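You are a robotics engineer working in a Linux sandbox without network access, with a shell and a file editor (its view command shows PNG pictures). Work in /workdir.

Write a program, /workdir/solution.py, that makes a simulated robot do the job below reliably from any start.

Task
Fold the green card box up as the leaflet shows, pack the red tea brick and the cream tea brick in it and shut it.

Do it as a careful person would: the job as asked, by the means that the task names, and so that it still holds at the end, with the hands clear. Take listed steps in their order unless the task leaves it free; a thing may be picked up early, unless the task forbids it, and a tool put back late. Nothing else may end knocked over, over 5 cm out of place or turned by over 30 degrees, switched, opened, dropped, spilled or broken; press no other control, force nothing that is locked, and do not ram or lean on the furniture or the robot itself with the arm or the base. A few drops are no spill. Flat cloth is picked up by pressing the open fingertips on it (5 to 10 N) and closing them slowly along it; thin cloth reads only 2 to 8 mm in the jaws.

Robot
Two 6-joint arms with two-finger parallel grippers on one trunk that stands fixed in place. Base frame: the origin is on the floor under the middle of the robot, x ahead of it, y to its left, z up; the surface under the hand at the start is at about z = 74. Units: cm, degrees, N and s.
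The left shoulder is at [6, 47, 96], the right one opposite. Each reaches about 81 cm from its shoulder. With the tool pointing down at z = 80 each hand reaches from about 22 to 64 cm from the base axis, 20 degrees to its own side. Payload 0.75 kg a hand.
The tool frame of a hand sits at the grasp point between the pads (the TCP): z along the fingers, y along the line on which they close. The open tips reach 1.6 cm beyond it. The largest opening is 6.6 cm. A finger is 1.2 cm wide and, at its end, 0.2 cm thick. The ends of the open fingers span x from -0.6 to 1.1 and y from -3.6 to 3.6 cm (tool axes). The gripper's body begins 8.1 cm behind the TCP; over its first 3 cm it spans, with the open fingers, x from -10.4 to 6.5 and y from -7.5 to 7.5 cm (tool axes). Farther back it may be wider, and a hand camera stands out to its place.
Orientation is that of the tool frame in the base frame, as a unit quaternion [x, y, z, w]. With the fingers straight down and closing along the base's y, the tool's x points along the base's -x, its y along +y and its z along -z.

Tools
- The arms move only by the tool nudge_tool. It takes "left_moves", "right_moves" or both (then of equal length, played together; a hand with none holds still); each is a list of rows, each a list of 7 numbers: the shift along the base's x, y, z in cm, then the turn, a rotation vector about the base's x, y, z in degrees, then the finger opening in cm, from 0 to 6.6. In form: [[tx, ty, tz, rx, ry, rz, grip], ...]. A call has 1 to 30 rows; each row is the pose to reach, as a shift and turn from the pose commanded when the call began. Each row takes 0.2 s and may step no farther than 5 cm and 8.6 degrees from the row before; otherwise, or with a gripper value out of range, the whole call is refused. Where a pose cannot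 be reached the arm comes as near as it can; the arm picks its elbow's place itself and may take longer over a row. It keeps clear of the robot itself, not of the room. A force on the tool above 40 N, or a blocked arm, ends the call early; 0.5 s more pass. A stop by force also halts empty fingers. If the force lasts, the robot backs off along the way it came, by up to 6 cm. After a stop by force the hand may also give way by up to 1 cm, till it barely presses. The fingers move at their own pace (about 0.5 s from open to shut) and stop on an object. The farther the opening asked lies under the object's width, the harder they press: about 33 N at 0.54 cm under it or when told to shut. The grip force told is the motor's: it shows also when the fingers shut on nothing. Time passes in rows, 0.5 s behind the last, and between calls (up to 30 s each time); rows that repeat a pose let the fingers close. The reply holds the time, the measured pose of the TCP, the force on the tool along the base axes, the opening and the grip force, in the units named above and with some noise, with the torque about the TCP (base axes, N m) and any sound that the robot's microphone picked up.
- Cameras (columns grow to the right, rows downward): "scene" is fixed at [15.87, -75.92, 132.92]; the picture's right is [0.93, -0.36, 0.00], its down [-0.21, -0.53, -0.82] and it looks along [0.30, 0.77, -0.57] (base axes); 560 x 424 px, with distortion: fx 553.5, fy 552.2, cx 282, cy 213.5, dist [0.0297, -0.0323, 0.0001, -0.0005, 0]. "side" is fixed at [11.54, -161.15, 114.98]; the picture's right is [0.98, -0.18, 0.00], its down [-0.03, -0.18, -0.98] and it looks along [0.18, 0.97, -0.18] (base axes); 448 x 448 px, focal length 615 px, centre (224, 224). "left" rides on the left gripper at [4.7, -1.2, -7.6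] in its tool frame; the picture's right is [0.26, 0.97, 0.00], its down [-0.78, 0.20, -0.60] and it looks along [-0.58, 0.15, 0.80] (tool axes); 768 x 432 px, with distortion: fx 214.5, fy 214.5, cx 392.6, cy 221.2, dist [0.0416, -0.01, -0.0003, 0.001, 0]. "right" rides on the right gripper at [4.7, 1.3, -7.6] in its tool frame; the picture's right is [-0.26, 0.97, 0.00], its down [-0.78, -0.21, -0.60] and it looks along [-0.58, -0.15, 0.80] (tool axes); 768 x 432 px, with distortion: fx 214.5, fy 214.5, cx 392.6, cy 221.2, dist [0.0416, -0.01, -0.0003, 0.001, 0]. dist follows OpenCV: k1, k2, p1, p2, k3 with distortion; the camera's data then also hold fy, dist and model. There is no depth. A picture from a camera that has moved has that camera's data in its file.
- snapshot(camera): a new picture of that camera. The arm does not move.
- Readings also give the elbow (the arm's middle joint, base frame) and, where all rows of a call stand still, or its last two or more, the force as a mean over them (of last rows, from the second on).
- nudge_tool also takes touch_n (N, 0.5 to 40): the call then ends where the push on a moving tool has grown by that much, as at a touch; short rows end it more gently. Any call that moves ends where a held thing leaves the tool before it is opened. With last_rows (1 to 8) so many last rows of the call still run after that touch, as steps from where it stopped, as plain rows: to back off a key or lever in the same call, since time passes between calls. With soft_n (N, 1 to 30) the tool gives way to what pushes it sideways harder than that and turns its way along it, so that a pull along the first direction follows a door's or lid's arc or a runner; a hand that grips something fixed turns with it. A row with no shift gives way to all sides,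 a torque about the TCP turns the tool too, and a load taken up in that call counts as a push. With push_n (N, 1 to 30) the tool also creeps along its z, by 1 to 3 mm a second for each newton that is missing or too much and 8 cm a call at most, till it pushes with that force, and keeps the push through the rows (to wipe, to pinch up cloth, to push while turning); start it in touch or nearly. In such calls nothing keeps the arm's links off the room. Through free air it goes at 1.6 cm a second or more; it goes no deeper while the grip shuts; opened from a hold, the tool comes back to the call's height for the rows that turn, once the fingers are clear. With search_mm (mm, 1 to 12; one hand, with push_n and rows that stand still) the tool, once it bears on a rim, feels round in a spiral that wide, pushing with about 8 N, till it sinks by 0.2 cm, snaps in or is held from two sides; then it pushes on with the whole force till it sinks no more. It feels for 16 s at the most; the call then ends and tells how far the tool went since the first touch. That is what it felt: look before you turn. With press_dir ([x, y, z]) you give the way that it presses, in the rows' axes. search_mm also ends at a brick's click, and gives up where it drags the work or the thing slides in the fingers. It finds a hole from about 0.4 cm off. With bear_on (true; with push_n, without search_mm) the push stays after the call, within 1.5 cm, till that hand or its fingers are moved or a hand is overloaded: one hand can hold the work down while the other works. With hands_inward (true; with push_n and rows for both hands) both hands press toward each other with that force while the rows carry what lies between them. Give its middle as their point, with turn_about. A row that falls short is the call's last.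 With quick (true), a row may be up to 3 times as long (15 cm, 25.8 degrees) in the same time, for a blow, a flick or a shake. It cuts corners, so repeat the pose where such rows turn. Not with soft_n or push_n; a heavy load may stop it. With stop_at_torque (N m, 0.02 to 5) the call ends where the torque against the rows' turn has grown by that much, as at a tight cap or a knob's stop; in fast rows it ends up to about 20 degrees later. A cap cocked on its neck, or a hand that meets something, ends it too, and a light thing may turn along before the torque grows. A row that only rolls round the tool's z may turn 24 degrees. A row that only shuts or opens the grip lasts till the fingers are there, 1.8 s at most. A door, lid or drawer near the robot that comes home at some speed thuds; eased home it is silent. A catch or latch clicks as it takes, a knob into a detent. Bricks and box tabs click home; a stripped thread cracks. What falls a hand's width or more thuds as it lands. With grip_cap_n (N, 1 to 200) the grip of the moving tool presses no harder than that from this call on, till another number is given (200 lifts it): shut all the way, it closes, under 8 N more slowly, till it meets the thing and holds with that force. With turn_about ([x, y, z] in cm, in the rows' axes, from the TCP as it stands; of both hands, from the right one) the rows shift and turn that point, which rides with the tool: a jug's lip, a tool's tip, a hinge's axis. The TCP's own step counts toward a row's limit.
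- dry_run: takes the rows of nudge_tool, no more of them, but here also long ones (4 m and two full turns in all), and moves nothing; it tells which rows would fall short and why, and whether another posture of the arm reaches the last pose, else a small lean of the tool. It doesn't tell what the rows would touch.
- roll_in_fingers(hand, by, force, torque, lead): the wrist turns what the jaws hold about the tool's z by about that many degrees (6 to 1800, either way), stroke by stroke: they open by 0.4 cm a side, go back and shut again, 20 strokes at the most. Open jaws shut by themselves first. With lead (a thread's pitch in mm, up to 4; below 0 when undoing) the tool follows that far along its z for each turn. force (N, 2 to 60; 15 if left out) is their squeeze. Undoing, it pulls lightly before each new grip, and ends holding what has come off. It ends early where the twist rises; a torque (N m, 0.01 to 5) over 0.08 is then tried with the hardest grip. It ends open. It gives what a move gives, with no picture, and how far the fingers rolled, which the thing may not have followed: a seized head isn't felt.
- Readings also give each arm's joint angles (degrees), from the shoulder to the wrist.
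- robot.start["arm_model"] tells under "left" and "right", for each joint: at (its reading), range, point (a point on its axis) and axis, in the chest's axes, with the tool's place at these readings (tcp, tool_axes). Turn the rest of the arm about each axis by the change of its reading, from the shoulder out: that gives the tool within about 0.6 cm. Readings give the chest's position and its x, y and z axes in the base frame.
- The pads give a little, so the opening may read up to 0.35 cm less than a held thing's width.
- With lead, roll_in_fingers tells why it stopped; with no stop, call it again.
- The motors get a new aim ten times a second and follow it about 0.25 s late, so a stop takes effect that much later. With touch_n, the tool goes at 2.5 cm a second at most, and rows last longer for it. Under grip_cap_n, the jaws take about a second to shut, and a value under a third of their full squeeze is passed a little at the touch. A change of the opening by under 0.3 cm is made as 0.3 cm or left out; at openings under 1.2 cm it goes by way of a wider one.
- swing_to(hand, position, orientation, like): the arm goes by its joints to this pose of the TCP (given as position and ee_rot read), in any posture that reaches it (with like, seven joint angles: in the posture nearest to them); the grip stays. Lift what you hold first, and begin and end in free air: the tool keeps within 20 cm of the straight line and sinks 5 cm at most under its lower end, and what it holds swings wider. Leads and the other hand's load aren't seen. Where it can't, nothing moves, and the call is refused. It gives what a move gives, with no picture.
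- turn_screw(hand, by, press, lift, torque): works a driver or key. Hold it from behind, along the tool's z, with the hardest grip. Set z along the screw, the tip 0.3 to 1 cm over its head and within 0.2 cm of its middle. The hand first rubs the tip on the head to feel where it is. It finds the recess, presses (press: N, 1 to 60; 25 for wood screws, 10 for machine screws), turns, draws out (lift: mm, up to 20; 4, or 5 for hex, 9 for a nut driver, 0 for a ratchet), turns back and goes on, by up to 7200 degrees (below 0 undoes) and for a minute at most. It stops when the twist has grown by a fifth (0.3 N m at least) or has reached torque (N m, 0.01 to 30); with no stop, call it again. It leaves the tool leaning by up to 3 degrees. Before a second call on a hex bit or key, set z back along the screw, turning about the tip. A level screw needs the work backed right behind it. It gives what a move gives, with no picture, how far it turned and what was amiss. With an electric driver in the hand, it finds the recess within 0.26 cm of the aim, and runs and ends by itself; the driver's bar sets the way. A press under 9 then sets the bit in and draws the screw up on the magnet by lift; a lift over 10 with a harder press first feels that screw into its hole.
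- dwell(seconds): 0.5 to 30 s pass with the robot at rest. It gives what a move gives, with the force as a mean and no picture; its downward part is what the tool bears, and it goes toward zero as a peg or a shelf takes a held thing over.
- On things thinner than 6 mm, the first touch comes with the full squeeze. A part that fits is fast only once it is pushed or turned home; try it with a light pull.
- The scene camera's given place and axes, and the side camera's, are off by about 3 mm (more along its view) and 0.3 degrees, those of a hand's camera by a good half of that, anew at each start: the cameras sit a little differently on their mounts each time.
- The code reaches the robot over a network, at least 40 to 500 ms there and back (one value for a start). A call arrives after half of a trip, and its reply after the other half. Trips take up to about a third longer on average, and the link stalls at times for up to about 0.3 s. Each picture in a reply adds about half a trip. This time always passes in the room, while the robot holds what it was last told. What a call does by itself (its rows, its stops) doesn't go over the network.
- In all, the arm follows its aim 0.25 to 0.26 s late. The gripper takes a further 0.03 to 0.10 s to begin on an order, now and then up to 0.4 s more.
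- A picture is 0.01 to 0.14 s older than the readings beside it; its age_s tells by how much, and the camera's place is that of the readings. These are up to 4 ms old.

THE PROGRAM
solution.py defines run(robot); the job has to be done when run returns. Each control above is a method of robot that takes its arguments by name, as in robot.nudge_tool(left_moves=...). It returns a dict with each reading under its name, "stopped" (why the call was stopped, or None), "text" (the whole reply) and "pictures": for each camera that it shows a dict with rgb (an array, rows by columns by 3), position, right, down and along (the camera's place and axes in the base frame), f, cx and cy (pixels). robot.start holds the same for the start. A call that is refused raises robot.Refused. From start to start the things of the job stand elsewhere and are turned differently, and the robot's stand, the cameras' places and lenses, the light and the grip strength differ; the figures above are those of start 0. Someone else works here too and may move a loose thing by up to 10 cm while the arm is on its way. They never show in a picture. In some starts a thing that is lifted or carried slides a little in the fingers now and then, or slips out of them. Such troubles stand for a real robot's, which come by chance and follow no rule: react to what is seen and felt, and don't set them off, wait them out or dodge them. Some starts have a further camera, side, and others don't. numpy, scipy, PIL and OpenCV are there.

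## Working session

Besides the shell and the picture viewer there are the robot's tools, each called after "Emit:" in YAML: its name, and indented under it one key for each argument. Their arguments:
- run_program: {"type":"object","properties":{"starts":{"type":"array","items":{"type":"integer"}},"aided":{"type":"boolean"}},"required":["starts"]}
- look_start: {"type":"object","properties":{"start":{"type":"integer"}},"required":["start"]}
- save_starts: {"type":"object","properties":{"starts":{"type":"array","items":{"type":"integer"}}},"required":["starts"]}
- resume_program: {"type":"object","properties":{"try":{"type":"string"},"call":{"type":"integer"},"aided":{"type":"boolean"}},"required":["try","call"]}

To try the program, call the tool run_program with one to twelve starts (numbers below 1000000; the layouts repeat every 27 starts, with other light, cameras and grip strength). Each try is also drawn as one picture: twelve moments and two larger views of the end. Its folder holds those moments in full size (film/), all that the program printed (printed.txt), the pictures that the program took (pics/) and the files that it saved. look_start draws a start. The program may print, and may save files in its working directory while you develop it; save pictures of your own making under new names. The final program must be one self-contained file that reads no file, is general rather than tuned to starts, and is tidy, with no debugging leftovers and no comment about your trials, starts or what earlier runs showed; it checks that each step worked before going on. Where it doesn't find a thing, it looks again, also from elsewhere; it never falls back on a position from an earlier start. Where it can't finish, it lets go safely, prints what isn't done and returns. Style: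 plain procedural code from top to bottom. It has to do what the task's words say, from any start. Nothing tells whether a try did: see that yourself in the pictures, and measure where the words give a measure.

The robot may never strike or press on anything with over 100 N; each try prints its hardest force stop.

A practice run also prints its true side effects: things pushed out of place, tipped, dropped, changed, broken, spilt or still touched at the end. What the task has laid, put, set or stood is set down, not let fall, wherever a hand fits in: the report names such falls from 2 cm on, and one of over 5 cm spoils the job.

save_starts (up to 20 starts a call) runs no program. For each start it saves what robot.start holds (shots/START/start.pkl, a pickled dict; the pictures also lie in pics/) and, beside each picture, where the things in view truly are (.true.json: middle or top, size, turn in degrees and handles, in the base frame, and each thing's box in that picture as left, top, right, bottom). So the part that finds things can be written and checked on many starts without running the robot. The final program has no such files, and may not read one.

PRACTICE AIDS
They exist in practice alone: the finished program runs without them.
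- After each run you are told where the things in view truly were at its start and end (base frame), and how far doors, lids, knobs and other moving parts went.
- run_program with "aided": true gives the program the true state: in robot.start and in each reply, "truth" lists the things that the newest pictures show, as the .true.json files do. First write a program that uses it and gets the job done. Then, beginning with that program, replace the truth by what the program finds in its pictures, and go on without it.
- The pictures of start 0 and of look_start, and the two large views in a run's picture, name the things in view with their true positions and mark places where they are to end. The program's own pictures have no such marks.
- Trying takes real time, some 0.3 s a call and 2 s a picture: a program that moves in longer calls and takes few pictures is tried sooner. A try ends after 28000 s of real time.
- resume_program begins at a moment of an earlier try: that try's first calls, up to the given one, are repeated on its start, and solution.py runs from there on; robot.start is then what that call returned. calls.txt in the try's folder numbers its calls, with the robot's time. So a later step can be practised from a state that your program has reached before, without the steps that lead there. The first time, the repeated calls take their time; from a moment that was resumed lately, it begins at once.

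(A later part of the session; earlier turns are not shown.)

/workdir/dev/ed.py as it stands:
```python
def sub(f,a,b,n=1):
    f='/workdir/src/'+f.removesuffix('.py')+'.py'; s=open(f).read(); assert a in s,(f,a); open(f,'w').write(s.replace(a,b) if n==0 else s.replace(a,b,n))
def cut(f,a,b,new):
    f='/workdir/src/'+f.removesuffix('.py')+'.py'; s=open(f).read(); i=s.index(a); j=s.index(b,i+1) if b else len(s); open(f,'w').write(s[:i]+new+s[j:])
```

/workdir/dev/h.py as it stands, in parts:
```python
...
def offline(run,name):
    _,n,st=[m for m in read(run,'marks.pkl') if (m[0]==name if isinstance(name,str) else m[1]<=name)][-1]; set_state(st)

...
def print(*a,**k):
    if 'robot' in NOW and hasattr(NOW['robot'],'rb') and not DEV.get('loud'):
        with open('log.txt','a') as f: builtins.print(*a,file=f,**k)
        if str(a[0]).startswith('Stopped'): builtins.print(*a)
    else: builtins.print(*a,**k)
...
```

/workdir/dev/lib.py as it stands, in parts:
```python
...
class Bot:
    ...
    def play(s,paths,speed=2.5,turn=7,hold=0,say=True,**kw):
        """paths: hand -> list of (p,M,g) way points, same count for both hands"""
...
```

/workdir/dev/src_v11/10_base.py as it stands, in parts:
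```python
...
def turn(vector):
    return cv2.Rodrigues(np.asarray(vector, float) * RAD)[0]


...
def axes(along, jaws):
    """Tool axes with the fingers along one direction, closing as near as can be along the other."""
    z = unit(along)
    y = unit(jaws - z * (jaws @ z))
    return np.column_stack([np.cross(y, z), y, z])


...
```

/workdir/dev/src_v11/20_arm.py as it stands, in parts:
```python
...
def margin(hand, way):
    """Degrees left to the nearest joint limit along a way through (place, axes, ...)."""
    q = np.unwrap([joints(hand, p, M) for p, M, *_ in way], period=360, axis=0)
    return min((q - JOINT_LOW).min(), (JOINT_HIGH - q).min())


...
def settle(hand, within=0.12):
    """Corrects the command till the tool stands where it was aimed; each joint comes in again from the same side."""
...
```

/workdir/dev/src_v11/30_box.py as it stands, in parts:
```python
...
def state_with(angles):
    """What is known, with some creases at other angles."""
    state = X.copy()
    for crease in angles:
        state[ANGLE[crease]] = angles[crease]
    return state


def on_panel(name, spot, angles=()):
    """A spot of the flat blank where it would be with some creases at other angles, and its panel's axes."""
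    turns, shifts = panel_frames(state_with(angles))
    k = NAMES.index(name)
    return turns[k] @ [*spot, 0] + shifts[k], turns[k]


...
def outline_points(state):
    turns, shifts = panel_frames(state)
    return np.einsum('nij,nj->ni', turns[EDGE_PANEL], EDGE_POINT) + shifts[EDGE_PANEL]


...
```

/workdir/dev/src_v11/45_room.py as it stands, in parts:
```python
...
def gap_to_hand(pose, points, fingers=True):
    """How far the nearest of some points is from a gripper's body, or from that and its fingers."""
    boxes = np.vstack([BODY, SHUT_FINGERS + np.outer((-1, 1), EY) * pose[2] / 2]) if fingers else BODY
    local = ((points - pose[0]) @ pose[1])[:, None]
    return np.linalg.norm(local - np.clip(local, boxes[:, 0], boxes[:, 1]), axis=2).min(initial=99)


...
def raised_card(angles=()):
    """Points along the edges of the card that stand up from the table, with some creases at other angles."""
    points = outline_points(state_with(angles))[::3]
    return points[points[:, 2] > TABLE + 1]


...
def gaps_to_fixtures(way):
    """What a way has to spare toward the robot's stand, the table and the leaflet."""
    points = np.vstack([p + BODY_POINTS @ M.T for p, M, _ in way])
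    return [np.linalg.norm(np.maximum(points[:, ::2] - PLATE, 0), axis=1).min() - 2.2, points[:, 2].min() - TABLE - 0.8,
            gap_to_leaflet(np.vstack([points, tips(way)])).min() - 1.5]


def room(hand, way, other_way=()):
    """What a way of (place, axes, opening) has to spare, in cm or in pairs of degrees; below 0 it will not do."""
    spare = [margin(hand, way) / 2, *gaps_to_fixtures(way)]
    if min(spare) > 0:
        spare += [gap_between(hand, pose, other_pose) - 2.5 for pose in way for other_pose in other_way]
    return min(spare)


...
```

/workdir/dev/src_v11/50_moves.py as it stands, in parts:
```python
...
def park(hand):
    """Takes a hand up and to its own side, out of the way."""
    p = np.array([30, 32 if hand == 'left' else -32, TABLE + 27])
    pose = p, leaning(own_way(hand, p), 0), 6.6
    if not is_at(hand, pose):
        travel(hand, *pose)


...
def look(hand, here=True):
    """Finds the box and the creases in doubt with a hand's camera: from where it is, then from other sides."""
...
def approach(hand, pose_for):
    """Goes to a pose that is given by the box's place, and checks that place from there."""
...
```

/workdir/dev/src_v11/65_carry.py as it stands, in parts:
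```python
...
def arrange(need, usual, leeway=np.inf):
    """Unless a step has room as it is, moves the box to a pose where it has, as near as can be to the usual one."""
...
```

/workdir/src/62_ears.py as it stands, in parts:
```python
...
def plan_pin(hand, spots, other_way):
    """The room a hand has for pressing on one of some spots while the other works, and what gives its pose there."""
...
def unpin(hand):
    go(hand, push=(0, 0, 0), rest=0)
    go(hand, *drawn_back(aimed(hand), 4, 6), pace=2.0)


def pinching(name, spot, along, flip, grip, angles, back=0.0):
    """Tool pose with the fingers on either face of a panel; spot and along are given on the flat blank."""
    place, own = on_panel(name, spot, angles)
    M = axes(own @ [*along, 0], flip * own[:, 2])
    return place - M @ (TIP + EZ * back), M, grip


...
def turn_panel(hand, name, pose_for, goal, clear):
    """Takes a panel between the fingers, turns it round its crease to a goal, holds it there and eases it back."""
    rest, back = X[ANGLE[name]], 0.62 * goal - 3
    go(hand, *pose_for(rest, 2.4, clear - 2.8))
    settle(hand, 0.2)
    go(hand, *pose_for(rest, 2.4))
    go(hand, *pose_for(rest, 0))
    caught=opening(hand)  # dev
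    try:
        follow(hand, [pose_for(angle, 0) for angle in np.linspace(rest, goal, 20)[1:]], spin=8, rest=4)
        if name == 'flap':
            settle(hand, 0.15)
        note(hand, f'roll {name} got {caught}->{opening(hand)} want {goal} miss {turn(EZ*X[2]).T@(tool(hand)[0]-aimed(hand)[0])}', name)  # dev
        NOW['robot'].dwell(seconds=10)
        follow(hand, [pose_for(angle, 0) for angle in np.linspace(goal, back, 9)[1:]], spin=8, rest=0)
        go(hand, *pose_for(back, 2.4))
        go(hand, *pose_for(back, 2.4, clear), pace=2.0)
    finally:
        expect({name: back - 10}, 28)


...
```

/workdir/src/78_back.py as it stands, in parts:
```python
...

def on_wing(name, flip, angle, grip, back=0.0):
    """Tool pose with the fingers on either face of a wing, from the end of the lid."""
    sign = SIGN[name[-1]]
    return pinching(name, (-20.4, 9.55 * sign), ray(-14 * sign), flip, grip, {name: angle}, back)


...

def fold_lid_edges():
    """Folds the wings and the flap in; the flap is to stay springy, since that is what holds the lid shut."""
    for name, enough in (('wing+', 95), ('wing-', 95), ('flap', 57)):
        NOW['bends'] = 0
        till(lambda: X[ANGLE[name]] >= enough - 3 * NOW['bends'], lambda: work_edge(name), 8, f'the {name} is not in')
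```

View /workdir/v.png

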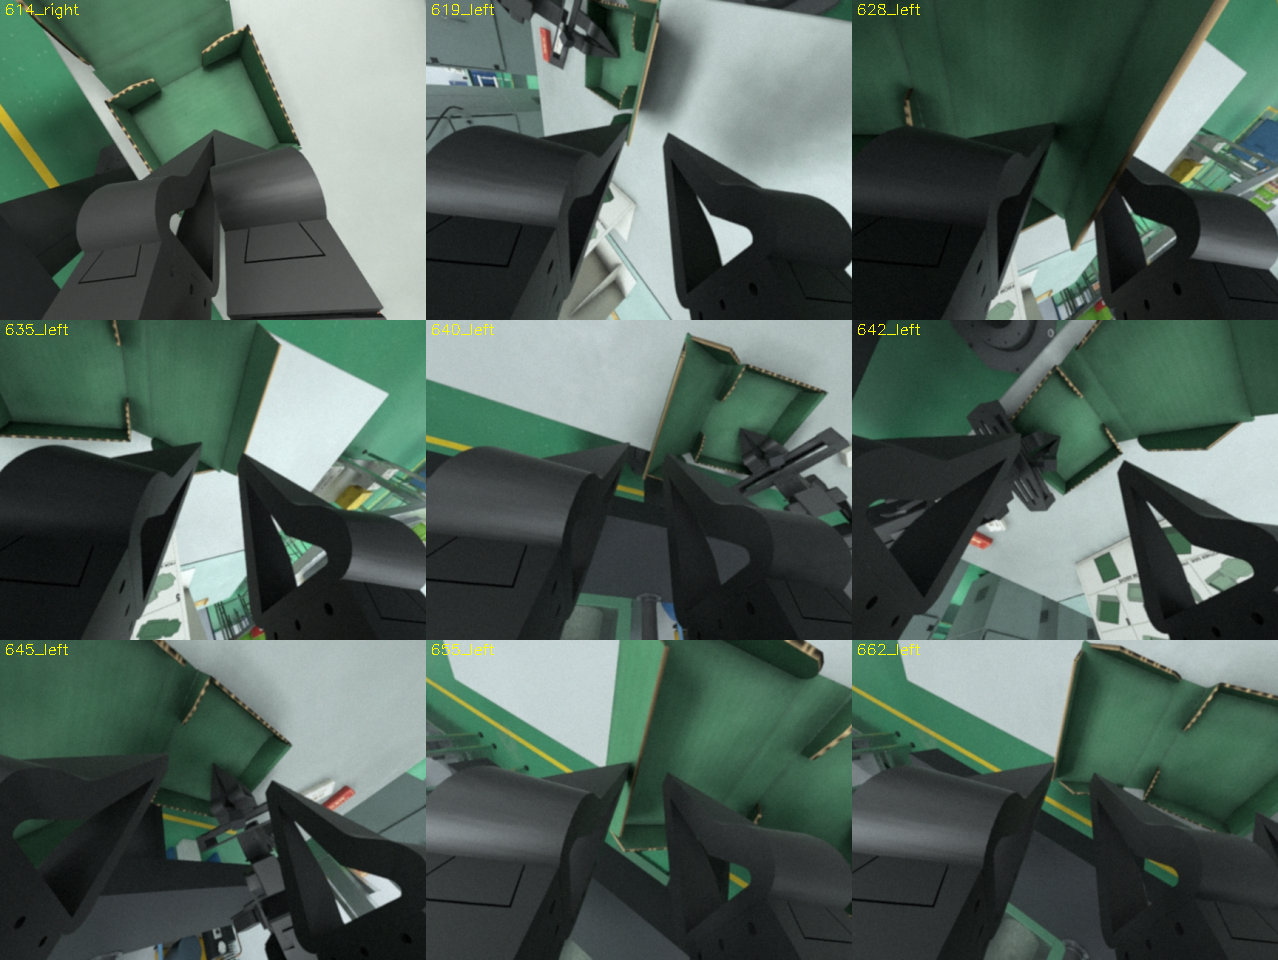

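```bash
cd /workdir && cat > dev/t15.py <<'E'
import sys; sys.path.insert(0,'/workdir/dev')
import h; from h import *
offline('96_185',556)
X[ANGLE['back']]=46; X[ANGLE['lid']]=0; X[ANGLE['flap']]=0
def fl(al,v,flip,angle,back=0.0,grip=0):
    return pinching('flap',(-25.6,v),ray(al),flip,grip,{'flap':angle},back)
for pose in [(41,3,-85),(44,3,-85),(44,-1,-85),(44,5,-70),(46,8,-60),(46,3,-100),(48,0,-85)]:
    X[:3]=pose; out=[]
    for al in (-75,-60,-45,-30,0,30,45,60,75):
        v=-np.sign(al)*min(abs(al)/12,4.8)
        r=[ (margin('left',w)/2,*gaps_to_fixtures(w)) for flip in (1,-1) for w in [[fl(al,v,flip,a) for a in np.linspace(0,118,8)]+[fl(al,v,flip,0,6,2.4)]]]
        out.append(f"{al}:{max(min(x) for x in r):.1f}")
    print(pose,' '.join(out))
print('wings')
for pose in [(41,3,-85),(44,3,-85),(44,-1,-85),(44,5,-70),(46,8,-60),(46,3,-100),(38,3,-85)]:
    X[:3]=pose; out=[]
    for name in ('wing+','wing-'):
        s=SIGN[name[-1]]
        for al in (14,30,40):
          for a0 in (0,79):
            r=[ (margin('left',w)/2,*gaps_to_fixtures(w)) for flip in (1,-1) for w in [[pinching(name,(-20.6,9.4*s),ray(-al*s),flip,0,{name:a}) for a in np.linspace(a0,155,8)]]]
            out.append(f"{name[-1]}{al}/{a0}:{max(min(x) for x in r):.1f}")
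    print(pose,' '.join(out))
E
python3 dev/t15.py
```

```text
(41, 3, -85) -75:-19.6 -60:-22.3 -45:-22.0 -30:-19.3 0:-9.0 30:-162.7 45:-0.3 60:-1.2 75:-2.2
(44, 3, -85) -75:-20.2 -60:-22.7 -45:-21.9 -30:-18.9 0:-10.6 30:-2.7 45:-4.1 60:-0.5 75:-2.2
(44, -1, -85) -75:-19.0 -60:-22.1 -45:-22.2 -30:-19.7 0:-11.6 30:-86.6 45:1.7 60:-0.5 75:-2.2
(44, 5, -70) -75:-15.7 -60:-19.3 -45:-21.3 -30:-21.1 0:-15.3 30:-0.7 45:0.6 60:-1.5 75:-2.2
(46, 8, -60) -75:-10.5 -60:-17.2 -45:-19.9 -30:-20.9 0:-14.2 30:-3.3 45:1.0 60:-1.2 75:-2.2
(46, 3, -100) -75:-24.5 -60:-22.8 -45:-18.7 -30:-13.9 0:-8.7 30:4.0 45:-69.4 60:-58.4 75:-4.0
(48, 0, -85) -75:-20.0 -60:-22.7 -45:-22.1 -30:-18.9 0:-10.3 30:-1.3 45:-3.8 60:1.5 75:-1.8
wings
(41, 3, -85) +14/0:0.0 +14/79:7.7 +30/0:-3.4 +30/79:-3.4 +40/0:-0.7 +40/79:-0.7 -14/0:1.8 -14/79:8.7 -30/0:-8.0 -30/79:10.2 -40/0:-2.2 -40/79:10.7
(44, 3, -85) +14/0:-1.4 +14/79:9.0 +30/0:-2.3 +30/79:-1.9 +40/0:-7.3 +40/79:-1.7 -14/0:2.9 -14/79:10.1 -30/0:-12.8 -30/79:11.9 -40/0:-1.0 -40/79:11.5
(44, -1, -85) +14/0:2.5 +14/79:7.8 +30/0:-2.1 +30/79:-1.9 +40/0:-7.3 +40/79:0.3 -14/0:1.0 -14/79:9.5 -30/0:-7.0 -30/79:11.9 -40/0:-1.0 -40/79:11.5
(44, 5, -70) +14/0:1.1 +14/79:1.5 +30/0:-1.4 +30/79:-1.4 +40/0:5.5 +40/79:5.5 -14/0:-11.1 -14/79:3.7 -30/0:-0.4 -30/79:9.4 -40/0:-2.2 -40/79:10.2
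(46, 8, -60) +14/0:-2.0 +14/79:-2.0 +30/0:2.1 +30/79:2.1 +40/0:7.9 +40/79:9.0 -14/0:-1.5 -14/79:1.7 -30/0:-1.1 -30/79:9.4 -40/0:-2.2 -40/79:10.1
(46, 3, -100) +14/0:-5.8 +14/79:6.4 +30/0:-6.6 +30/79:2.4 +40/0:-7.3 +40/79:-4.0 -14/0:10.3 -14/79:11.9 -30/0:2.1 -30/79:9.5 -40/0:-8.1 -40/79:6.2
(38, 3, -85) +14/0:1.6 +14/79:6.6 +30/0:-4.8 +30/79:-4.8 +40/0:0.5 +40/79:0.5 -14/0:0.6 -14/79:7.2 -30/0:-2.8 -30/79:8.4 -40/0:-2.2 -40/79:8.8
```

```bash
cd /workdir && cat > dev/t15.py <<'E'
import sys; sys.path.insert(0,'/workdir/dev')
import h; from h import *
offline('96_185',556)
X[ANGLE['back']]=46; X[ANGLE['lid']]=0; X[ANGLE['flap']]=0
def fl(al,v,flip,angle,back=0.0,grip=0):
    return pinching('flap',(-25.6,v),ray(al),flip,grip,{'flap':angle},back)
def best(a0):
    b=(-99,)
    for al in (25,30,35,40,45,50,55,60):
      for v in (-4,0,3):
        for flip in (1,-1):
            w=[fl(al,v,flip,a) for a in np.linspace(a0,118,9)]+[fl(al,v,flip,a0,5,2.4)]
            m=margin('left',w)/2
            if m>b[0]: b=max(b,(min(m,*gaps_to_fixtures(w)),al,v,flip))
    return f"{b[0]:5.1f}/{b[1]}/{b[2]:2d}/{b[3]:2d}"
for hd in (-100,-85,-70,-55):
  print('heading',hd)
  for y in (-2,3,8):
    out=[]
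    for x in (38,41,44,47):
        X[:3]=(x,y,hd); out.append(best(0))
    print(y,' | '.join(out))
E
python3 dev/t15.py
```

```text
heading -100
-2   3.2/25/ 0/-1 |   3.6/25/-4/-1 |   2.9/25/-4/-1 |   2.7/30/-4/-1
3   5.8/25/ 3/-1 |   6.1/25/ 0/-1 |   6.6/25/-4/-1 |   5.7/25/-4/-1
8   6.9/25/ 3/-1 |   6.9/25/ 3/-1 |   6.9/25/ 0/-1 |   6.9/25/-4/-1
heading -85
-2   1.8/50/ 3/ 1 |   3.2/55/ 3/ 1 |   4.1/55/ 3/ 1 |   5.3/60/ 3/ 1
3   1.2/55/ 3/ 1 |   1.8/60/ 3/ 1 |   1.8/60/ 0/ 1 |   1.9/55/-4/ 1
8   0.9/25/ 3/-1 |   2.0/25/ 3/-1 |   3.0/25/ 3/-1 |   3.2/25/ 3/-1
heading -70
-2   0.7/45/ 3/ 1 |   2.1/50/ 3/ 1 |   2.4/55/ 3/ 1 |   2.5/60/ 3/ 1
3   1.7/40/ 3/ 1 |   2.9/45/ 3/ 1 |   4.4/45/ 3/ 1 |   4.2/50/ 3/ 1
8  -0.0/50/ 3/ 1 |   1.2/55/ 3/ 1 |   2.6/50/ 3/ 1 |   4.4/50/ 3/ 1
heading -55
-2  -1.9/60/ 3/ 1 |  -1.5/60/ 3/ 1 |  -1.2/60/ 3/ 1 |  -2.5/60/ 3/ 1
3  -1.1/50/ 3/ 1 |  -0.1/55/ 3/ 1 |   0.7/55/ 3/ 1 |   1.6/60/ 3/ 1
8   0.3/40/ 3/ 1 |   1.1/45/ 3/ 1 |   2.0/50/ 3/ 1 |   2.7/50/ 3/ 1
```

```bash
cd /workdir && python3 - <<'E'
import sys; sys.path.insert(0,'dev')
from ed import *
cut('78_back','def on_wing','def fold_lid_edges','''def on_wing(name, style, angle, grip, back=0.0):
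    """Tool pose with the fingers on either face of a wing, from the end of the lid."""
    (flip, skew), sign = style, SIGN[name[-1]]
    return pinching(name, (-20.4, 9.55 * sign), ray(-skew * sign), flip, grip, {name: angle}, back)


def round_wing(name, style, angle, grip, back=0.0):
    """Tool pose with one finger on the edge of a wing and the other rolling behind the lid; grip is their play."""
    (flip, tilt), sign = style, SIGN[name[-1]]
    edge, lid = on_panel(name, (-19.6, 10.55 * sign), {name: angle})[0], on_panel('lid', (0, 0))[1]
    cos, sin = ray(np.interp(angle, (70, 112, 140, 163), (30, 0, -20, 0)))
    jaws = lid @ [0, sin * sign, cos]
    width = (3.35 * np.sin(angle * RAD) + 0.55 * abs(sin) + CARD) / cos - np.interp(angle, (115, 135), (0.35, 0))
    M = turn(jaws * tilt) @ axes(lid[:, 0], flip * jaws)
    return edge + jaws * (CARD - width) / 2 - M @ (TIP + EZ * back), M, min(width + grip, 6.6)


def on_flap(name, style, angle, grip, back=0.0):
    """Tool pose with the fingers on either face of the flap, pulling a little so that the lid stays straight."""
    p, M, _ = pinching(name, (-25.5, 2), ray(style[1]), style[0], grip, {name: angle}, back)
    return p - on_panel('lid', (0, 0))[1][:, 0] * min(angle - X[ANGLE[name]], 60) / 150, M, grip


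def plan_edge(name, pose_for, goal, skews):
    """The room there is for turning a wing or the flap on to a goal, the left hand's style, and the right's hold."""
    angles, plans = np.linspace(X[ANGLE[name]], goal, 6), []
    for k, style in enumerate((flip, skew) for skew in skews for flip in (1, -1)):
        way = [pose_for(name, style, angles[0], 2.4, 9)] + [pose_for(name, style, angle, 0) for angle in angles]
        spare = min(room('left', way), 2) - 0.05 * k
        if spare > 0:
            spare = min(spare, gap_to_hand(way[-1], raised_card({name: goal}), False) + 0.5)
        plans.append((spare, style, way[-3::2]))
    spare, style, way = max(plans, key=lambda plan: plan[0])
    hold = plan_pin('right', [(-1, 0), (2, 0)], way) if spare > 0 else (spare, None)
    return min(spare, hold[0] + 0.5), style, hold[1]


def work_edge(name):
    """The right hand holds the box down while the left turns a wing or the flap in; a raised wing is squeezed on."""
    if name == 'flap':
        pose_for, goal, skews = on_flap, 114 + 6 * NOW['bends'], (45, 35, 25, 55)
    else:
        pose_for, goal, skews = (on_wing, 135, (14, 22)) if X[ANGLE[name]] < 72 else (round_wing, 163, (0, 10, -10))
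    if name == 'wing-' and X[ANGLE[name]] > 72 and not NOW['bends']: pose_for, goal, skews = on_wing, 160, (40,)  # dev
    arrange(lambda: plan_edge(name, pose_for, goal, skews)[0], WING_POSE)
    _, style, hold = plan_edge(name, pose_for, goal, skews)
    print('edge', name, pose_for.__name__, round(_, 1), style)  # dev
    park('left')
    pin('right', hold, 18)
    approach('left', lambda: pose_for(name, style, X[ANGLE[name]], 2.4, 9))
    turn_panel('left', name, functools.partial(pose_for, name, style), goal, 9)
    NOW['bends'] += goal != 135
    unpin('right')
    look('left')


''')
sub('62_ears',"""        if name == 'flap':
            settle(hand, 0.15)
""","")
E
cat > dev/t16.py <<'E'
import sys; sys.path.insert(0,'/workdir/dev')
import h; from h import *
offline('96_185',556)
X[ANGLE['back']]=46; X[ANGLE['lid']]=0; X[ANGLE['flap']]=0
for pose in [(41,3,-85),(44,3,-85),(43,0,-85),(44,-1,-85),(42,0,-80),(44,3,-75),(44,3,-95),(42,5,-100),(40,0,-90)]:
    X[:3]=pose; out=[]
    for name,pf,a0,goal,sk in (('wing+',on_wing,0,135,(14,22)),('wing+',round_wing,79,163,(0,10,-10)),('wing-',on_wing,0,135,(14,22)),('wing-',round_wing,79,163,(0,10,-10)),('flap',on_flap,0,114,(45,35,25,55))):
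        X[ANGLE['wing+']]=X[ANGLE['wing-']]=95 if name=='flap' else 0; X[ANGLE[name]]=a0
        t=time.time(); r=plan_edge(name,pf,goal,sk); out.append(f"{r[0]:.1f}{r[1]}")
    print(pose,*out,round(time.time()-t,2))
E
python3 dev/t16.py
```

```text
(41, 3, -85) 0.5(-1, 14) 0.5(-1, 0) 0.5(-1, 14) 0.5(1, 0) -1.7(-1, 25) 0.1
(44, 3, -85) 0.5(-1, 14) 0.5(-1, 0) 0.5(-1, 14) 0.5(1, 0) -0.8(-1, 25) 0.09
(43, 0, -85) 0.5(-1, 14) 0.5(-1, 0) 0.5(-1, 14) 0.5(-1, 0) 0.5(1, 55) 0.09
(44, -1, -85) 0.5(-1, 14) 0.5(-1, 0) 0.5(-1, 14) 0.5(-1, 0) 0.5(1, 55) 0.1
(42, 0, -80) 0.5(-1, 14) 0.5(-1, 0) -2.9(-1, 14) 0.5(1, 0) 0.5(1, 45) 0.1
(44, 3, -75) 0.5(-1, 14) 0.5(-1, 0) -3.2(1, 22) 0.5(1, 0) 0.2(1, 45) 0.09
(44, 3, -95) 0.5(-1, 14) 0.5(-1, 0) 0.5(-1, 14) 0.5(1, 0) -0.6(-1, 25) 0.09
(42, 5, -100) -4.1(-1, 14) 0.5(-1, 0) 0.5(-1, 14) 0.5(1, 0) -0.7(-1, 25) 0.1
(40, 0, -90) 0.5(-1, 14) 0.5(-1, 0) 0.5(-1, 14) 0.5(1, 0) -1.0(-1, 25) 0.11
```

```bash
cd /workdir && cat > dev/t16.py <<'E'
import sys; sys.path.insert(0,'/workdir/dev')
import h; from h import *
offline('96_185',556)
X[ANGLE['back']]=46; X[ANGLE['lid']]=0; X[ANGLE['flap']]=0
X[:3]=(43,0,-85); X[ANGLE['wing+']]=X[ANGLE['wing-']]=95
for al in (25,35,45,55):
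  for flip in (1,-1):
   for v in (0,2,4):
    out=[]
    for a in (80,100,114,122):
        p,M,_=pinching('flap',(-25.5,v),ray(al),flip,0,{'flap':a})
        pts=outline_points(state_with({'flap':a})); k=EDGE_PANEL!=NAMES.index('flap')
        loc=((pts[k]-p)@M)[:,None]; d=np.linalg.norm(loc-np.clip(loc,BODY[:,0],BODY[:,1]),axis=2)
        i,j=np.unravel_index(d.argmin(),d.shape); out.append(f"{d.min():.1f} {NAMES[EDGE_PANEL[k][i]]} b{j}")
    print(al,flip,v,' | '.join(out))
E
python3 dev/t16.py
```

```text
25 1 0 4.4 wing- b0 | 3.5 wing- b0 | 2.6 wing- b1 | 1.6 wing- b1
25 1 2 5.4 wing- b3 | 4.5 wing- b3 | 3.1 wing- b1 | 2.3 wing- b1
25 1 4 4.6 wing- b3 | 3.7 wing- b3 | 2.7 wing- b3 | 1.9 wing- b3
25 -1 0 3.8 wing- b0 | 2.7 wing- b0 | 1.9 wing- b0 | 1.5 wing- b0
25 -1 2 4.5 wing- b4 | 3.5 wing- b4 | 2.3 wing- b4 | 1.5 wing- b4
25 -1 4 4.7 wing- b4 | 3.7 wing- b4 | 2.6 wing- b4 | 2.0 wing- b4
35 1 0 3.3 wing- b0 | 2.4 wing- b0 | 1.5 wing- b0 | 0.9 wing- b0
35 1 2 4.2 wing- b3 | 3.1 wing- b1 | 1.3 wing- b1 | 0.5 wing- b1
35 1 4 3.0 wing- b3 | 2.2 wing- b3 | 1.4 wing- b3 | 0.8 wing- b3
35 -1 0 2.6 wing- b0 | 1.6 wing- b0 | 0.7 wing- b0 | 0.2 wing- b0
35 -1 2 3.0 wing- b4 | 2.1 wing- b4 | 1.2 wing- b4 | 0.6 wing- b4
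35 -1 4 2.8 wing- b4 | 1.8 wing- b4 | 0.9 wing- b4 | 0.4 wing- b4
45 1 0 2.2 wing- b0 | 1.3 wing- b0 | 0.3 wing- b0 | 0.0 wing- b0
45 1 2 3.1 wing- b3 | 1.6 wing- b1 | 0.0 wing- b1 | 0.0 wing- b1
45 1 4 1.7 wing- b3 | 1.0 wing- b3 | 0.4 wing- b3 | 0.0 wing- b3
45 -1 0 1.4 wing- b0 | 0.5 wing- b0 | 0.0 wing- b0 | 0.0 wing- b0
45 -1 2 1.9 wing- b4 | 1.2 wing- b4 | 0.2 wing- b1 | 0.0 wing- b1
45 -1 4 0.9 wing- b4 | 0.0 wing- b4 | 0.0 wing- b4 | 0.0 wing- b4
55 1 0 1.1 wing- b0 | 0.1 wing- b0 | 0.0 wing- b0 | 0.0 wing- b0
55 1 2 1.9 wing- b1 | 0.7 wing- b1 | 0.0 wing- b1 | 0.0 wing- b1
55 1 4 0.7 wing- b3 | 0.1 wing- b3 | 0.0 wing- b1 | 0.0 wing- b1
55 -1 0 0.3 wing- b0 | 0.0 wing- b0 | 0.0 wing- b0 | 0.0 wing- b0
55 -1 2 1.0 wing- b4 | 0.4 wing- b0 | 0.0 wing- b1 | 0.0 wing- b1
55 -1 4 0.0 wing- b4 | 0.0 wing- b4 | 0.0 wing- b1 | 0.0 wing- b1
```

```bash
cd /workdir && cat > dev/t16.py <<'E'
import sys; sys.path.insert(0,'/workdir/dev')
import h; from h import *
offline('96_185',556)
X[ANGLE['back']]=46; X[ANGLE['lid']]=0; X[ANGLE['flap']]=0
X[ANGLE['wing+']]=X[ANGLE['wing-']]=95
def best(sink,spots):
    b=(-99,)
    for al in (0,10,20,28,35,42):
      for v in (1,):
        for flip in (1,-1):
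            w=[pinching('flap',(-25.5,v),ray(al),flip,2.4,{},9)]+[pinching('flap',(-25.5,v),ray(al),flip,0,{'flap':a,'back':46-sink*a/114}) for a in np.linspace(0,114,7)]
            m=room('left',w)
            if m>b[0]:
                pn=plan_pin('right',spots,w[-3::2])[0] if m>0 else 9
                b=max(b,(min(m,pn+1),al,flip,m))
    return f"{b[0]:5.1f}/{b[3]:4.1f}/{b[1]:2d}/{b[2]:2d}"
for sink in (0,10):
 print('SINK',sink)
 for hd in (-100,-90,-80,-70):
  for y in (-2,3,8):
    out=[]
    for x in (38,41,44,47):
        X[:3]=(x,y,hd); out.append(best(sink,[(2,0),(4.5,0),(4.5,4)]))
    print(hd,y,' | '.join(out))
E
python3 dev/t16.py
```

```text
SINK 0
-100 -2   0.0/ 2.1/28/-1 |   0.0/ 3.4/28/-1 |   0.0/ 1.7/28/-1 |   0.1/ 0.9/35/-1
-100 3   0.0/ 3.0/28/-1 |   0.0/ 4.2/28/-1 |   0.3/ 0.4/35/-1 |   0.3/ 1.7/35/-1
-100 8   0.0/ 0.5/35/-1 |   0.0/ 1.4/35/-1 |   0.0/ 2.4/35/-1 |   0.1/ 3.5/35/-1
-90 -2   0.0/ 0.0/28/-1 |   0.0/ 0.6/28/-1 |  -0.3/-0.3/28/-1 |  -1.4/-1.4/35/-1
-90 3   0.0/ 4.8/20/-1 |   0.0/ 0.0/28/-1 |   0.0/ 1.2/28/-1 |   0.0/ 2.4/28/-1
-90 8   0.0/ 6.1/20/-1 |   0.0/ 1.0/28/-1 |   0.0/ 2.1/28/-1 |   0.0/ 3.3/28/-1
-80 -2   0.7/ 1.3/42/ 1 |   0.5/ 3.2/42/ 1 |   0.5/ 3.0/42/ 1 |   0.3/ 1.4/42/ 1
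-80 3  -0.1/ 0.8/20/-1 |  -0.3/ 0.5/20/-1 |   0.0/ 0.3/28/-1 |   0.0/ 0.6/28/-1
-80 8   0.0/ 2.7/20/-1 |   0.0/ 3.4/20/-1 |   0.0/ 4.1/20/-1 |   0.0/ 3.6/20/-1
-70 -2   0.0/ 0.2/42/ 1 |   0.4/ 0.4/42/ 1 |   0.2/ 0.2/42/ 1 |  -1.9/-1.9/42/ 1
-70 3   0.3/ 0.6/42/ 1 |   0.2/ 2.4/42/ 1 |   0.6/ 4.0/42/ 1 |   0.6/ 3.8/42/ 1
-70 8  -0.2/ 0.0/20/-1 |  -0.1/ 0.8/20/-1 |  -0.0/-0.0/42/ 1 |   0.5/ 1.5/42/ 1
SINK 10
-100 -2   1.3/ 1.8/28/-1 |   1.2/ 3.2/28/-1 |   1.0/ 4.7/28/-1 |   0.9/ 3.4/28/-1
-100 3   1.4/ 3.1/28/-1 |   1.3/ 4.4/28/-1 |   1.2/ 5.7/28/-1 |   1.9/ 2.0/35/-1
-100 8   1.1/ 4.5/28/-1 |   1.4/ 5.3/28/-1 |   1.3/ 6.3/28/-1 |   0.4/ 2.0/35/-1
-90 -2   0.5/ 2.6/10/-1 |   0.3/ 3.6/20/-1 |   0.7/ 1.5/20/-1 |   0.6/ 1.8/28/-1
-90 3   0.6/ 2.9/ 0/-1 |   0.6/ 1.7/ 0/-1 |   0.4/ 0.6/28/-1 |   0.7/ 2.0/28/-1
-90 8   0.8/ 5.9/20/-1 |   0.9/ 1.1/28/-1 |   0.6/ 4.6/ 0/-1 |   0.3/ 3.3/28/-1
-80 -2   1.5/ 1.7/35/ 1 |   2.0/ 2.4/42/ 1 |   1.9/ 3.9/42/ 1 |   1.4/ 1.4/42/ 1
-80 3   0.6/ 1.2/20/-1 |   0.5/ 1.9/20/-1 |   0.4/ 2.9/20/-1 |   0.5/ 3.5/20/-1
-80 8   0.7/ 1.8/20/-1 |   0.6/ 2.6/20/-1 |   0.5/ 3.6/20/-1 |   0.4/ 4.6/20/-1
-70 -2   0.6/ 0.6/35/ 1 |   1.2/ 1.2/42/ 1 |   1.6/ 3.8/42/ 1 |   1.5/ 2.8/42/ 1
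-70 3   0.6/ 0.6/35/ 1 |   1.5/ 2.3/35/ 1 |   1.7/ 3.8/42/ 1 |   1.6/ 5.2/42/ 1
-70 8   0.5/ 3.2/10/-1 |   0.4/ 2.1/ 0/-1 |   0.4/ 0.5/ 0/-1 |   0.5/ 1.5/42/ 1
```

```bash
cd /workdir && sed -n 1,235p src/70_front.py
```

```text
# ---------------------------------------------------------------- the double front wall

WALL = ('front', 'top', 'inner')
LOCKED = {'front': 89.5, 'top': 83, 'inner': 97, 'side+': 89, 'side-': 89, 'front ear+': 90, 'front ear-': 90}
# the three angles to go through while creasing the top of the wall, each with the push along the front wall
HEM = (((55, 8, 7), 8), ((57, 12, 10), 15), ((58, 16, 12), 15), ((59, 20, 12), 15), ((59, 25, 12), 15), ((57, 32, 11), 15),
       ((51, 43, 11), 15), ((40, 60, 11), 14), ((6, 106, 10), 8), ((8, 60, 5), 0))


def wall_angles():
    return np.array([X[ANGLE[name]] for name in WALL])


def on_edge(style, angle, back=0.0):
    """Tool pose with the outer fingertip against the front panel's edge, the panel raised as a whole to an angle."""
    M = across(toward(1, 0, 0), -21, style)
    cos, sin = ray(angle) * (8.83 + back)
    return at(6.92 + cos, 0, sin + corner(style)) - M @ tip_of(style[0], 5), M, 5.0


def on_inner_wall(style, angles, grip, back=0.0):
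    """Tool pose with the fingers on either face of the inner wall."""
    place = on_panel('inner', (13.7 + corner(style), 0), dict(zip(WALL, angles)))[0]
    M = across(toward(1, 0, 0), max(sum(angles), 36) - 90, style)
    return place - M @ TIP - across(toward(1, 0, 0), sum(angles) - 90, (1, 0))[:, 2] * back, M, grip


def behind_wall(style, angle, back=0.0):
    """Tool pose with the open jaws round the front panel, the outer finger behind the front wall."""
    M = across(toward(1, 0, 0), -30, style)
    cos, sin = ray(max(angle, 55))
    apex = on_panel('front', (11.4, 0), dict(front=angle))[0]
    tip = apex + toward(sin, 0, -cos) * CARD / 2 - toward(cos, 0, sin) * 1.5 + toward(back, 0, 0)
    tip += toward(cos, 0, sin) / sin * max(TABLE + 0.25 - tip[2], 0)
    return tip + EZ * corner(style) - M @ tip_of(style[0], 6.6), M, 6.6


def compass(style, u, h):
    """Tool pose with the inner fingertip at a place and the outer one, lower down, behind the upright front wall."""
    span, drop = 7.15 - u, max(h - np.interp(h, (1.9, 3.0, 4.8, 7.0), (1.3, 1.6, 2.7, 3.5)), 0)
    grip, M = np.hypot(span, drop), across(toward(1, 0, 0), -np.arctan2(drop, span) / RAD, style)
    return at(u, 0, h + corner(style)) - M @ tip_of(-style[0], grip), M, grip


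def rolling(style, curl):
    """The same with the inner fingertip on the inner wall, which is curled over by an angle."""
    inner = np.interp(curl, (65, 90, 140, 160, 180), (21, 42, 48, 80, 105))
    u, h = np.array([6.92, 4.24]) + ray(90 + curl - inner) * 0.68 + ray(90 + curl) * 3.0 + ray(curl) * CARD / 2
    return compass(style, u, h)


def clamping(style, grip, lean=0.0, height=1.6):
    """Tool pose with the fingers on either side of the double wall."""
    M = across(toward(1, 0, 0), lean, style)
    return at(6.58, 0, height + corner(style)) - M @ TIP, M, grip


def front_way(style):
    """The main poses that making the front wall goes through."""
    return [on_edge(style, 0), on_edge(style, 62, -1.2), on_inner_wall(style, (22, 0, 0), 0, 3.5),
            on_inner_wall(style, (22, 0, 0), 0), on_inner_wall(style, HEM[-2][0], 0), behind_wall(style, 9),
            compass(style, 3.0, 8.6), clamping(style, 0, 18)]


def plan_front():
    """The room the right hand has to make the front wall, its style, and two poses for the left to hold the card."""
    landing = at(17.5, 0, 0)[None]
    spare, style = best_style('right', front_way)
    spare = min(spare + 0.5, on_table(landing)[0], gap_to_things(landing) - 1)
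    if spare < 0:
        return spare, None, None, None
    far = plan_pin('left', [(-9, 2), (-9, 5)], [on_inner_wall(style, HEM[-3][0], 0)])
    near = plan_pin('left', [(-1.5, 4), (-3, 4)], [on_edge(style, 62, -1.2), behind_wall(style, 88), rolling(style, 75)])
    return min(spare, far[0] + 0.5, near[0] + 0.5), style, far[1], near[1]


def lift_edge(style, low, goal):
    """Presses a fingertip against the edge of the front panel and raises it slowly from one angle to another."""
    hand, down = 'right', int(low == 0)
    go(hand, *on_edge(style, low, 0.9), push=-EZ * 4 * down)
    go(hand, *on_edge(style, low), push=toward(-13, 0, -4 * down))
    go(hand, push=toward(-13, 0, -down))
    follow(hand, [on_edge(style, angle) for angle in np.arange(low + 1, goal + 0.5, 1.0)], push=toward(-12, 0, 0.5))


def lift_front(style):
    """Carries the front panel up and over. A flat one is first held up a little, till the fingertip fits under it."""
    hand, low = 'right', max(X[ANGLE['front']] - 9, 0)
    approach(hand, lambda: drawn_back(on_edge(style, low, 0.9), 0, 6))
    go(hand, *drawn_back(on_edge(style, low, 0.9), 0, 0.8))
    settle(hand)
    ARM[hand]['spot'] = tip_of(style[0], 5)
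    expect({'front': 20}, 10)
    if low == 0:
        lift_edge(style, 0, 7)
        NOW['robot'].dwell(seconds=15)
        note(hand, 'held', 'inner')  # dev
        go(hand, *on_edge(style, 2, 1.5), push=(0, 0, 0))
    lift_edge(style, low, 18)
    follow(hand, [on_edge(style, angle, np.interp(angle, (25, 62), (0, -1.2))) for angle in np.linspace(25, 62, 8)],
           push=toward(-3, 0, 0), pace=1.0)
    note(hand, 'lift', 'inner')  # dev
    go(hand, *on_edge(style, 35, 2), push=(0, 0, 0))


def hem(style):
    """Pinches the inner wall and bends it over, pushing along the front wall so that the wall's top takes the crease."""
    hand = 'right'
    approach(hand, lambda: on_inner_wall(style, wall_angles(), 2.0, 3.5))
    angles = wall_angles()
    go(hand, *on_inner_wall(style, angles, 2.0, 3.5))
    settle(hand, 0.2)
    go(hand, *on_inner_wall(style, angles, 2.0))
    go(hand, grip=0)
    ARM[hand]['spot'] = TIP + EZ * 2
    expect({'front': 40, 'top': 20}, 15)
    holding_back, worst = 0, 0
    for goal, force in HEM:
        cos, sin = ray(goal[0] + 7)
        outward = toward(sin, 0, -cos)
        follow(hand, [on_inner_wall(style, step, 0) for step in np.linspace(angles, goal, 6)[1:]],
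               push=toward(-cos, 0, -sin) * force + outward * holding_back * force / 15, spin=6)
        angles, ahead = goal, (aimed(hand)[0] - tool(hand)[0]) @ outward
        holding_back, worst = np.clip(holding_back + 3 * (ahead - np.clip(ahead, -0.6, 0.2)), -3, 7), max(worst, ahead)
        note(hand, f'hem {goal} ahead {ahead:.2f} hold {holding_back:.1f}', 'inner' if goal[1] in (20, 32, 60, 106) else None)  # dev
    expect({'inner': 4}, 5)
    if worst < 2.5:
        expect({'top': 54}, 12)
        expect({'front': 12}, 5)
    go(hand, grip=2.4)
    go(hand, *on_inner_wall(style, angles, 2.4, 4))


def crease_front():
    """Lifts the front panel off the table or, once it is off, creases the top of the wall."""
    arrange(lambda: plan_front()[0], USUAL, 2)
    _, style, far, near = plan_front()
    pose_for, step = (near, lift_front) if X[ANGLE['front']] < 14 else (far, hem)
    park('right')
    pin('left', pose_for, 18)
    step(style)
    unpin('left')
    look('right')


def raise_front(style):
    """Pushes the front wall upright from behind and brings the other finger over the inner wall."""
    hand, rest = 'right', X[ANGLE['front']]
    approach(hand, lambda: drawn_back(behind_wall(style, rest, 1.0), 8))
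    go(hand, *drawn_back(behind_wall(style, rest, 1.0), 0, 0.3))
    settle(hand, 0.2)
    ARM[hand]['spot'] = tip_of(style[0], 6.6)
    expect({'front': 60, 'inner': 40})
    go(hand, *behind_wall(style, rest), push=toward(-3, 0, 0))
    for start, goal in itertools.pairwise(np.linspace(rest, 87, 4)):
        cos, sin = ray(goal)
        follow(hand, [behind_wall(style, angle) for angle in np.linspace(start, goal, 4)[1:]],
               push=toward(-5 * sin - 2 * cos, 0, 3 * cos), pace=0.8, rest=0)
    note(hand, 'raised', 'inner')  # dev
    ARM[hand]['spot'] = TIP
    follow(hand, [compass(style, 2.0, 8.0), compass(style, 3.0, 8.6)], pace=0.8, push=toward(-3, 0, 0))


def roll_over(style):
    """Curls the inner wall over the ears with one fingertip; half way the left hand makes room."""
    hand, curl = 'right', 65
    follow(hand, [compass(style, 3.8, 7.0)], pace=0.4)
    for goal, (u, h) in ((95, (-1, -6)), (115, (0, -10)), (130, (0, -8)), (150, (0, -4)), (172, (0, -3))):
        follow(hand, [rolling(style, step) for step in np.linspace(curl, goal, 4)[1:]], push=toward(u, 0, h), pace=0.4)
        curl = goal
        for force in (13, 17, 21):
            if goal == 130 and fingertip(hand, -style[0])[2] > TABLE + 3.3:
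                go(hand, push=-EZ * force)
        if goal in (95, 130, 172): note(hand, f'roll {goal} tip {local(fingertip(hand,-style[0]))}', 'inner')  # dev
        if goal == 95:
            unpin('left')
            shift('left', toward(-8, 0, 3))
    if fingertip(hand, -style[0])[2] > TABLE + 3:
        raise Jam('the inner wall does not go down')


def latch(style):
    """Squeezes the double wall and strokes the inner one down till the tabs click. Gives the wall's thickness."""
    hand = 'right'
    for squeeze in (16, 22, 200, 13, 19):
        go(hand, *clamping(style, 1.7, -3, 2.4), push=(0, 0, 0))
        go(hand, grip=0, grip_cap_n=squeeze, rest=3)
        note(hand, f'squeeze {squeeze} g {opening(hand)} clicks {NOW["clicks"]}', 'inner')  # dev
        thickness = opening(hand)
        if thickness < 0.3:
            raise Jam('the double wall is not between the fingers')
        if NOW['clicks'] < 2:
            go(hand, *clamping(style, 0, 0, 2.2), push=-EZ * 14, rest=0)
            go(hand, *clamping(style, 0, 18, 1.2), push=-EZ * 19, spin=3)
            note(hand, f'stroke g {opening(hand)} clicks {NOW["clicks"]}', 'inner')  # dev
        go(hand, grip=1.7, grip_cap_n=200, push=(0, 0, 0))
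        if NOW['clicks'] >= 2:
            break
    go(hand, grip=3.5)
    go(hand, *clamping(style, 3.5, 0, 8))
    return thickness


def stays_up():
    """Whether the front wall stands upright by itself, as it does only with its tabs in their slots."""
    expect({'front': 75, 'top': 75}, 14)
    expect({'inner': 80})
    look('right')
    return X[ANGLE['front']] > 85 and 'front' not in unknown()


def make_front():
    """Raises the front wall and rolls its top and inner wall over the ears."""
    arrange(lambda: plan_front()[0], USUAL, 3)
    _, style, _, near = plan_front()
    if X[ANGLE['front']] < 75:
        pin('left', near, 18)
        raise_front(style)
        roll_over(style)
    else:
        approach('right', lambda: clamping(style, 5, 0, 7.5))
        go('right', *clamping(style, 5, 0, 2.4))
    flat = latch(style) < 4 * CARD
    park('left')
    doubt(slice(0, 3), (0.7, 0.7, 2))
    if NOW['clicks'] >= 2 or (stays_up() and flat):
        expect(LOCKED, 0.1)
        NOW['locked'] = set(LOCKED)
        look('right')


def fold_front():
    till(lambda: X[ANGLE['top']] > 40, crease_front, 10, 'the top of the front wall is not creased')
    NOW['clicks'] = 0
    till(lambda: NOW['locked'], make_front, 4, 'the front wall is not locked')
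```

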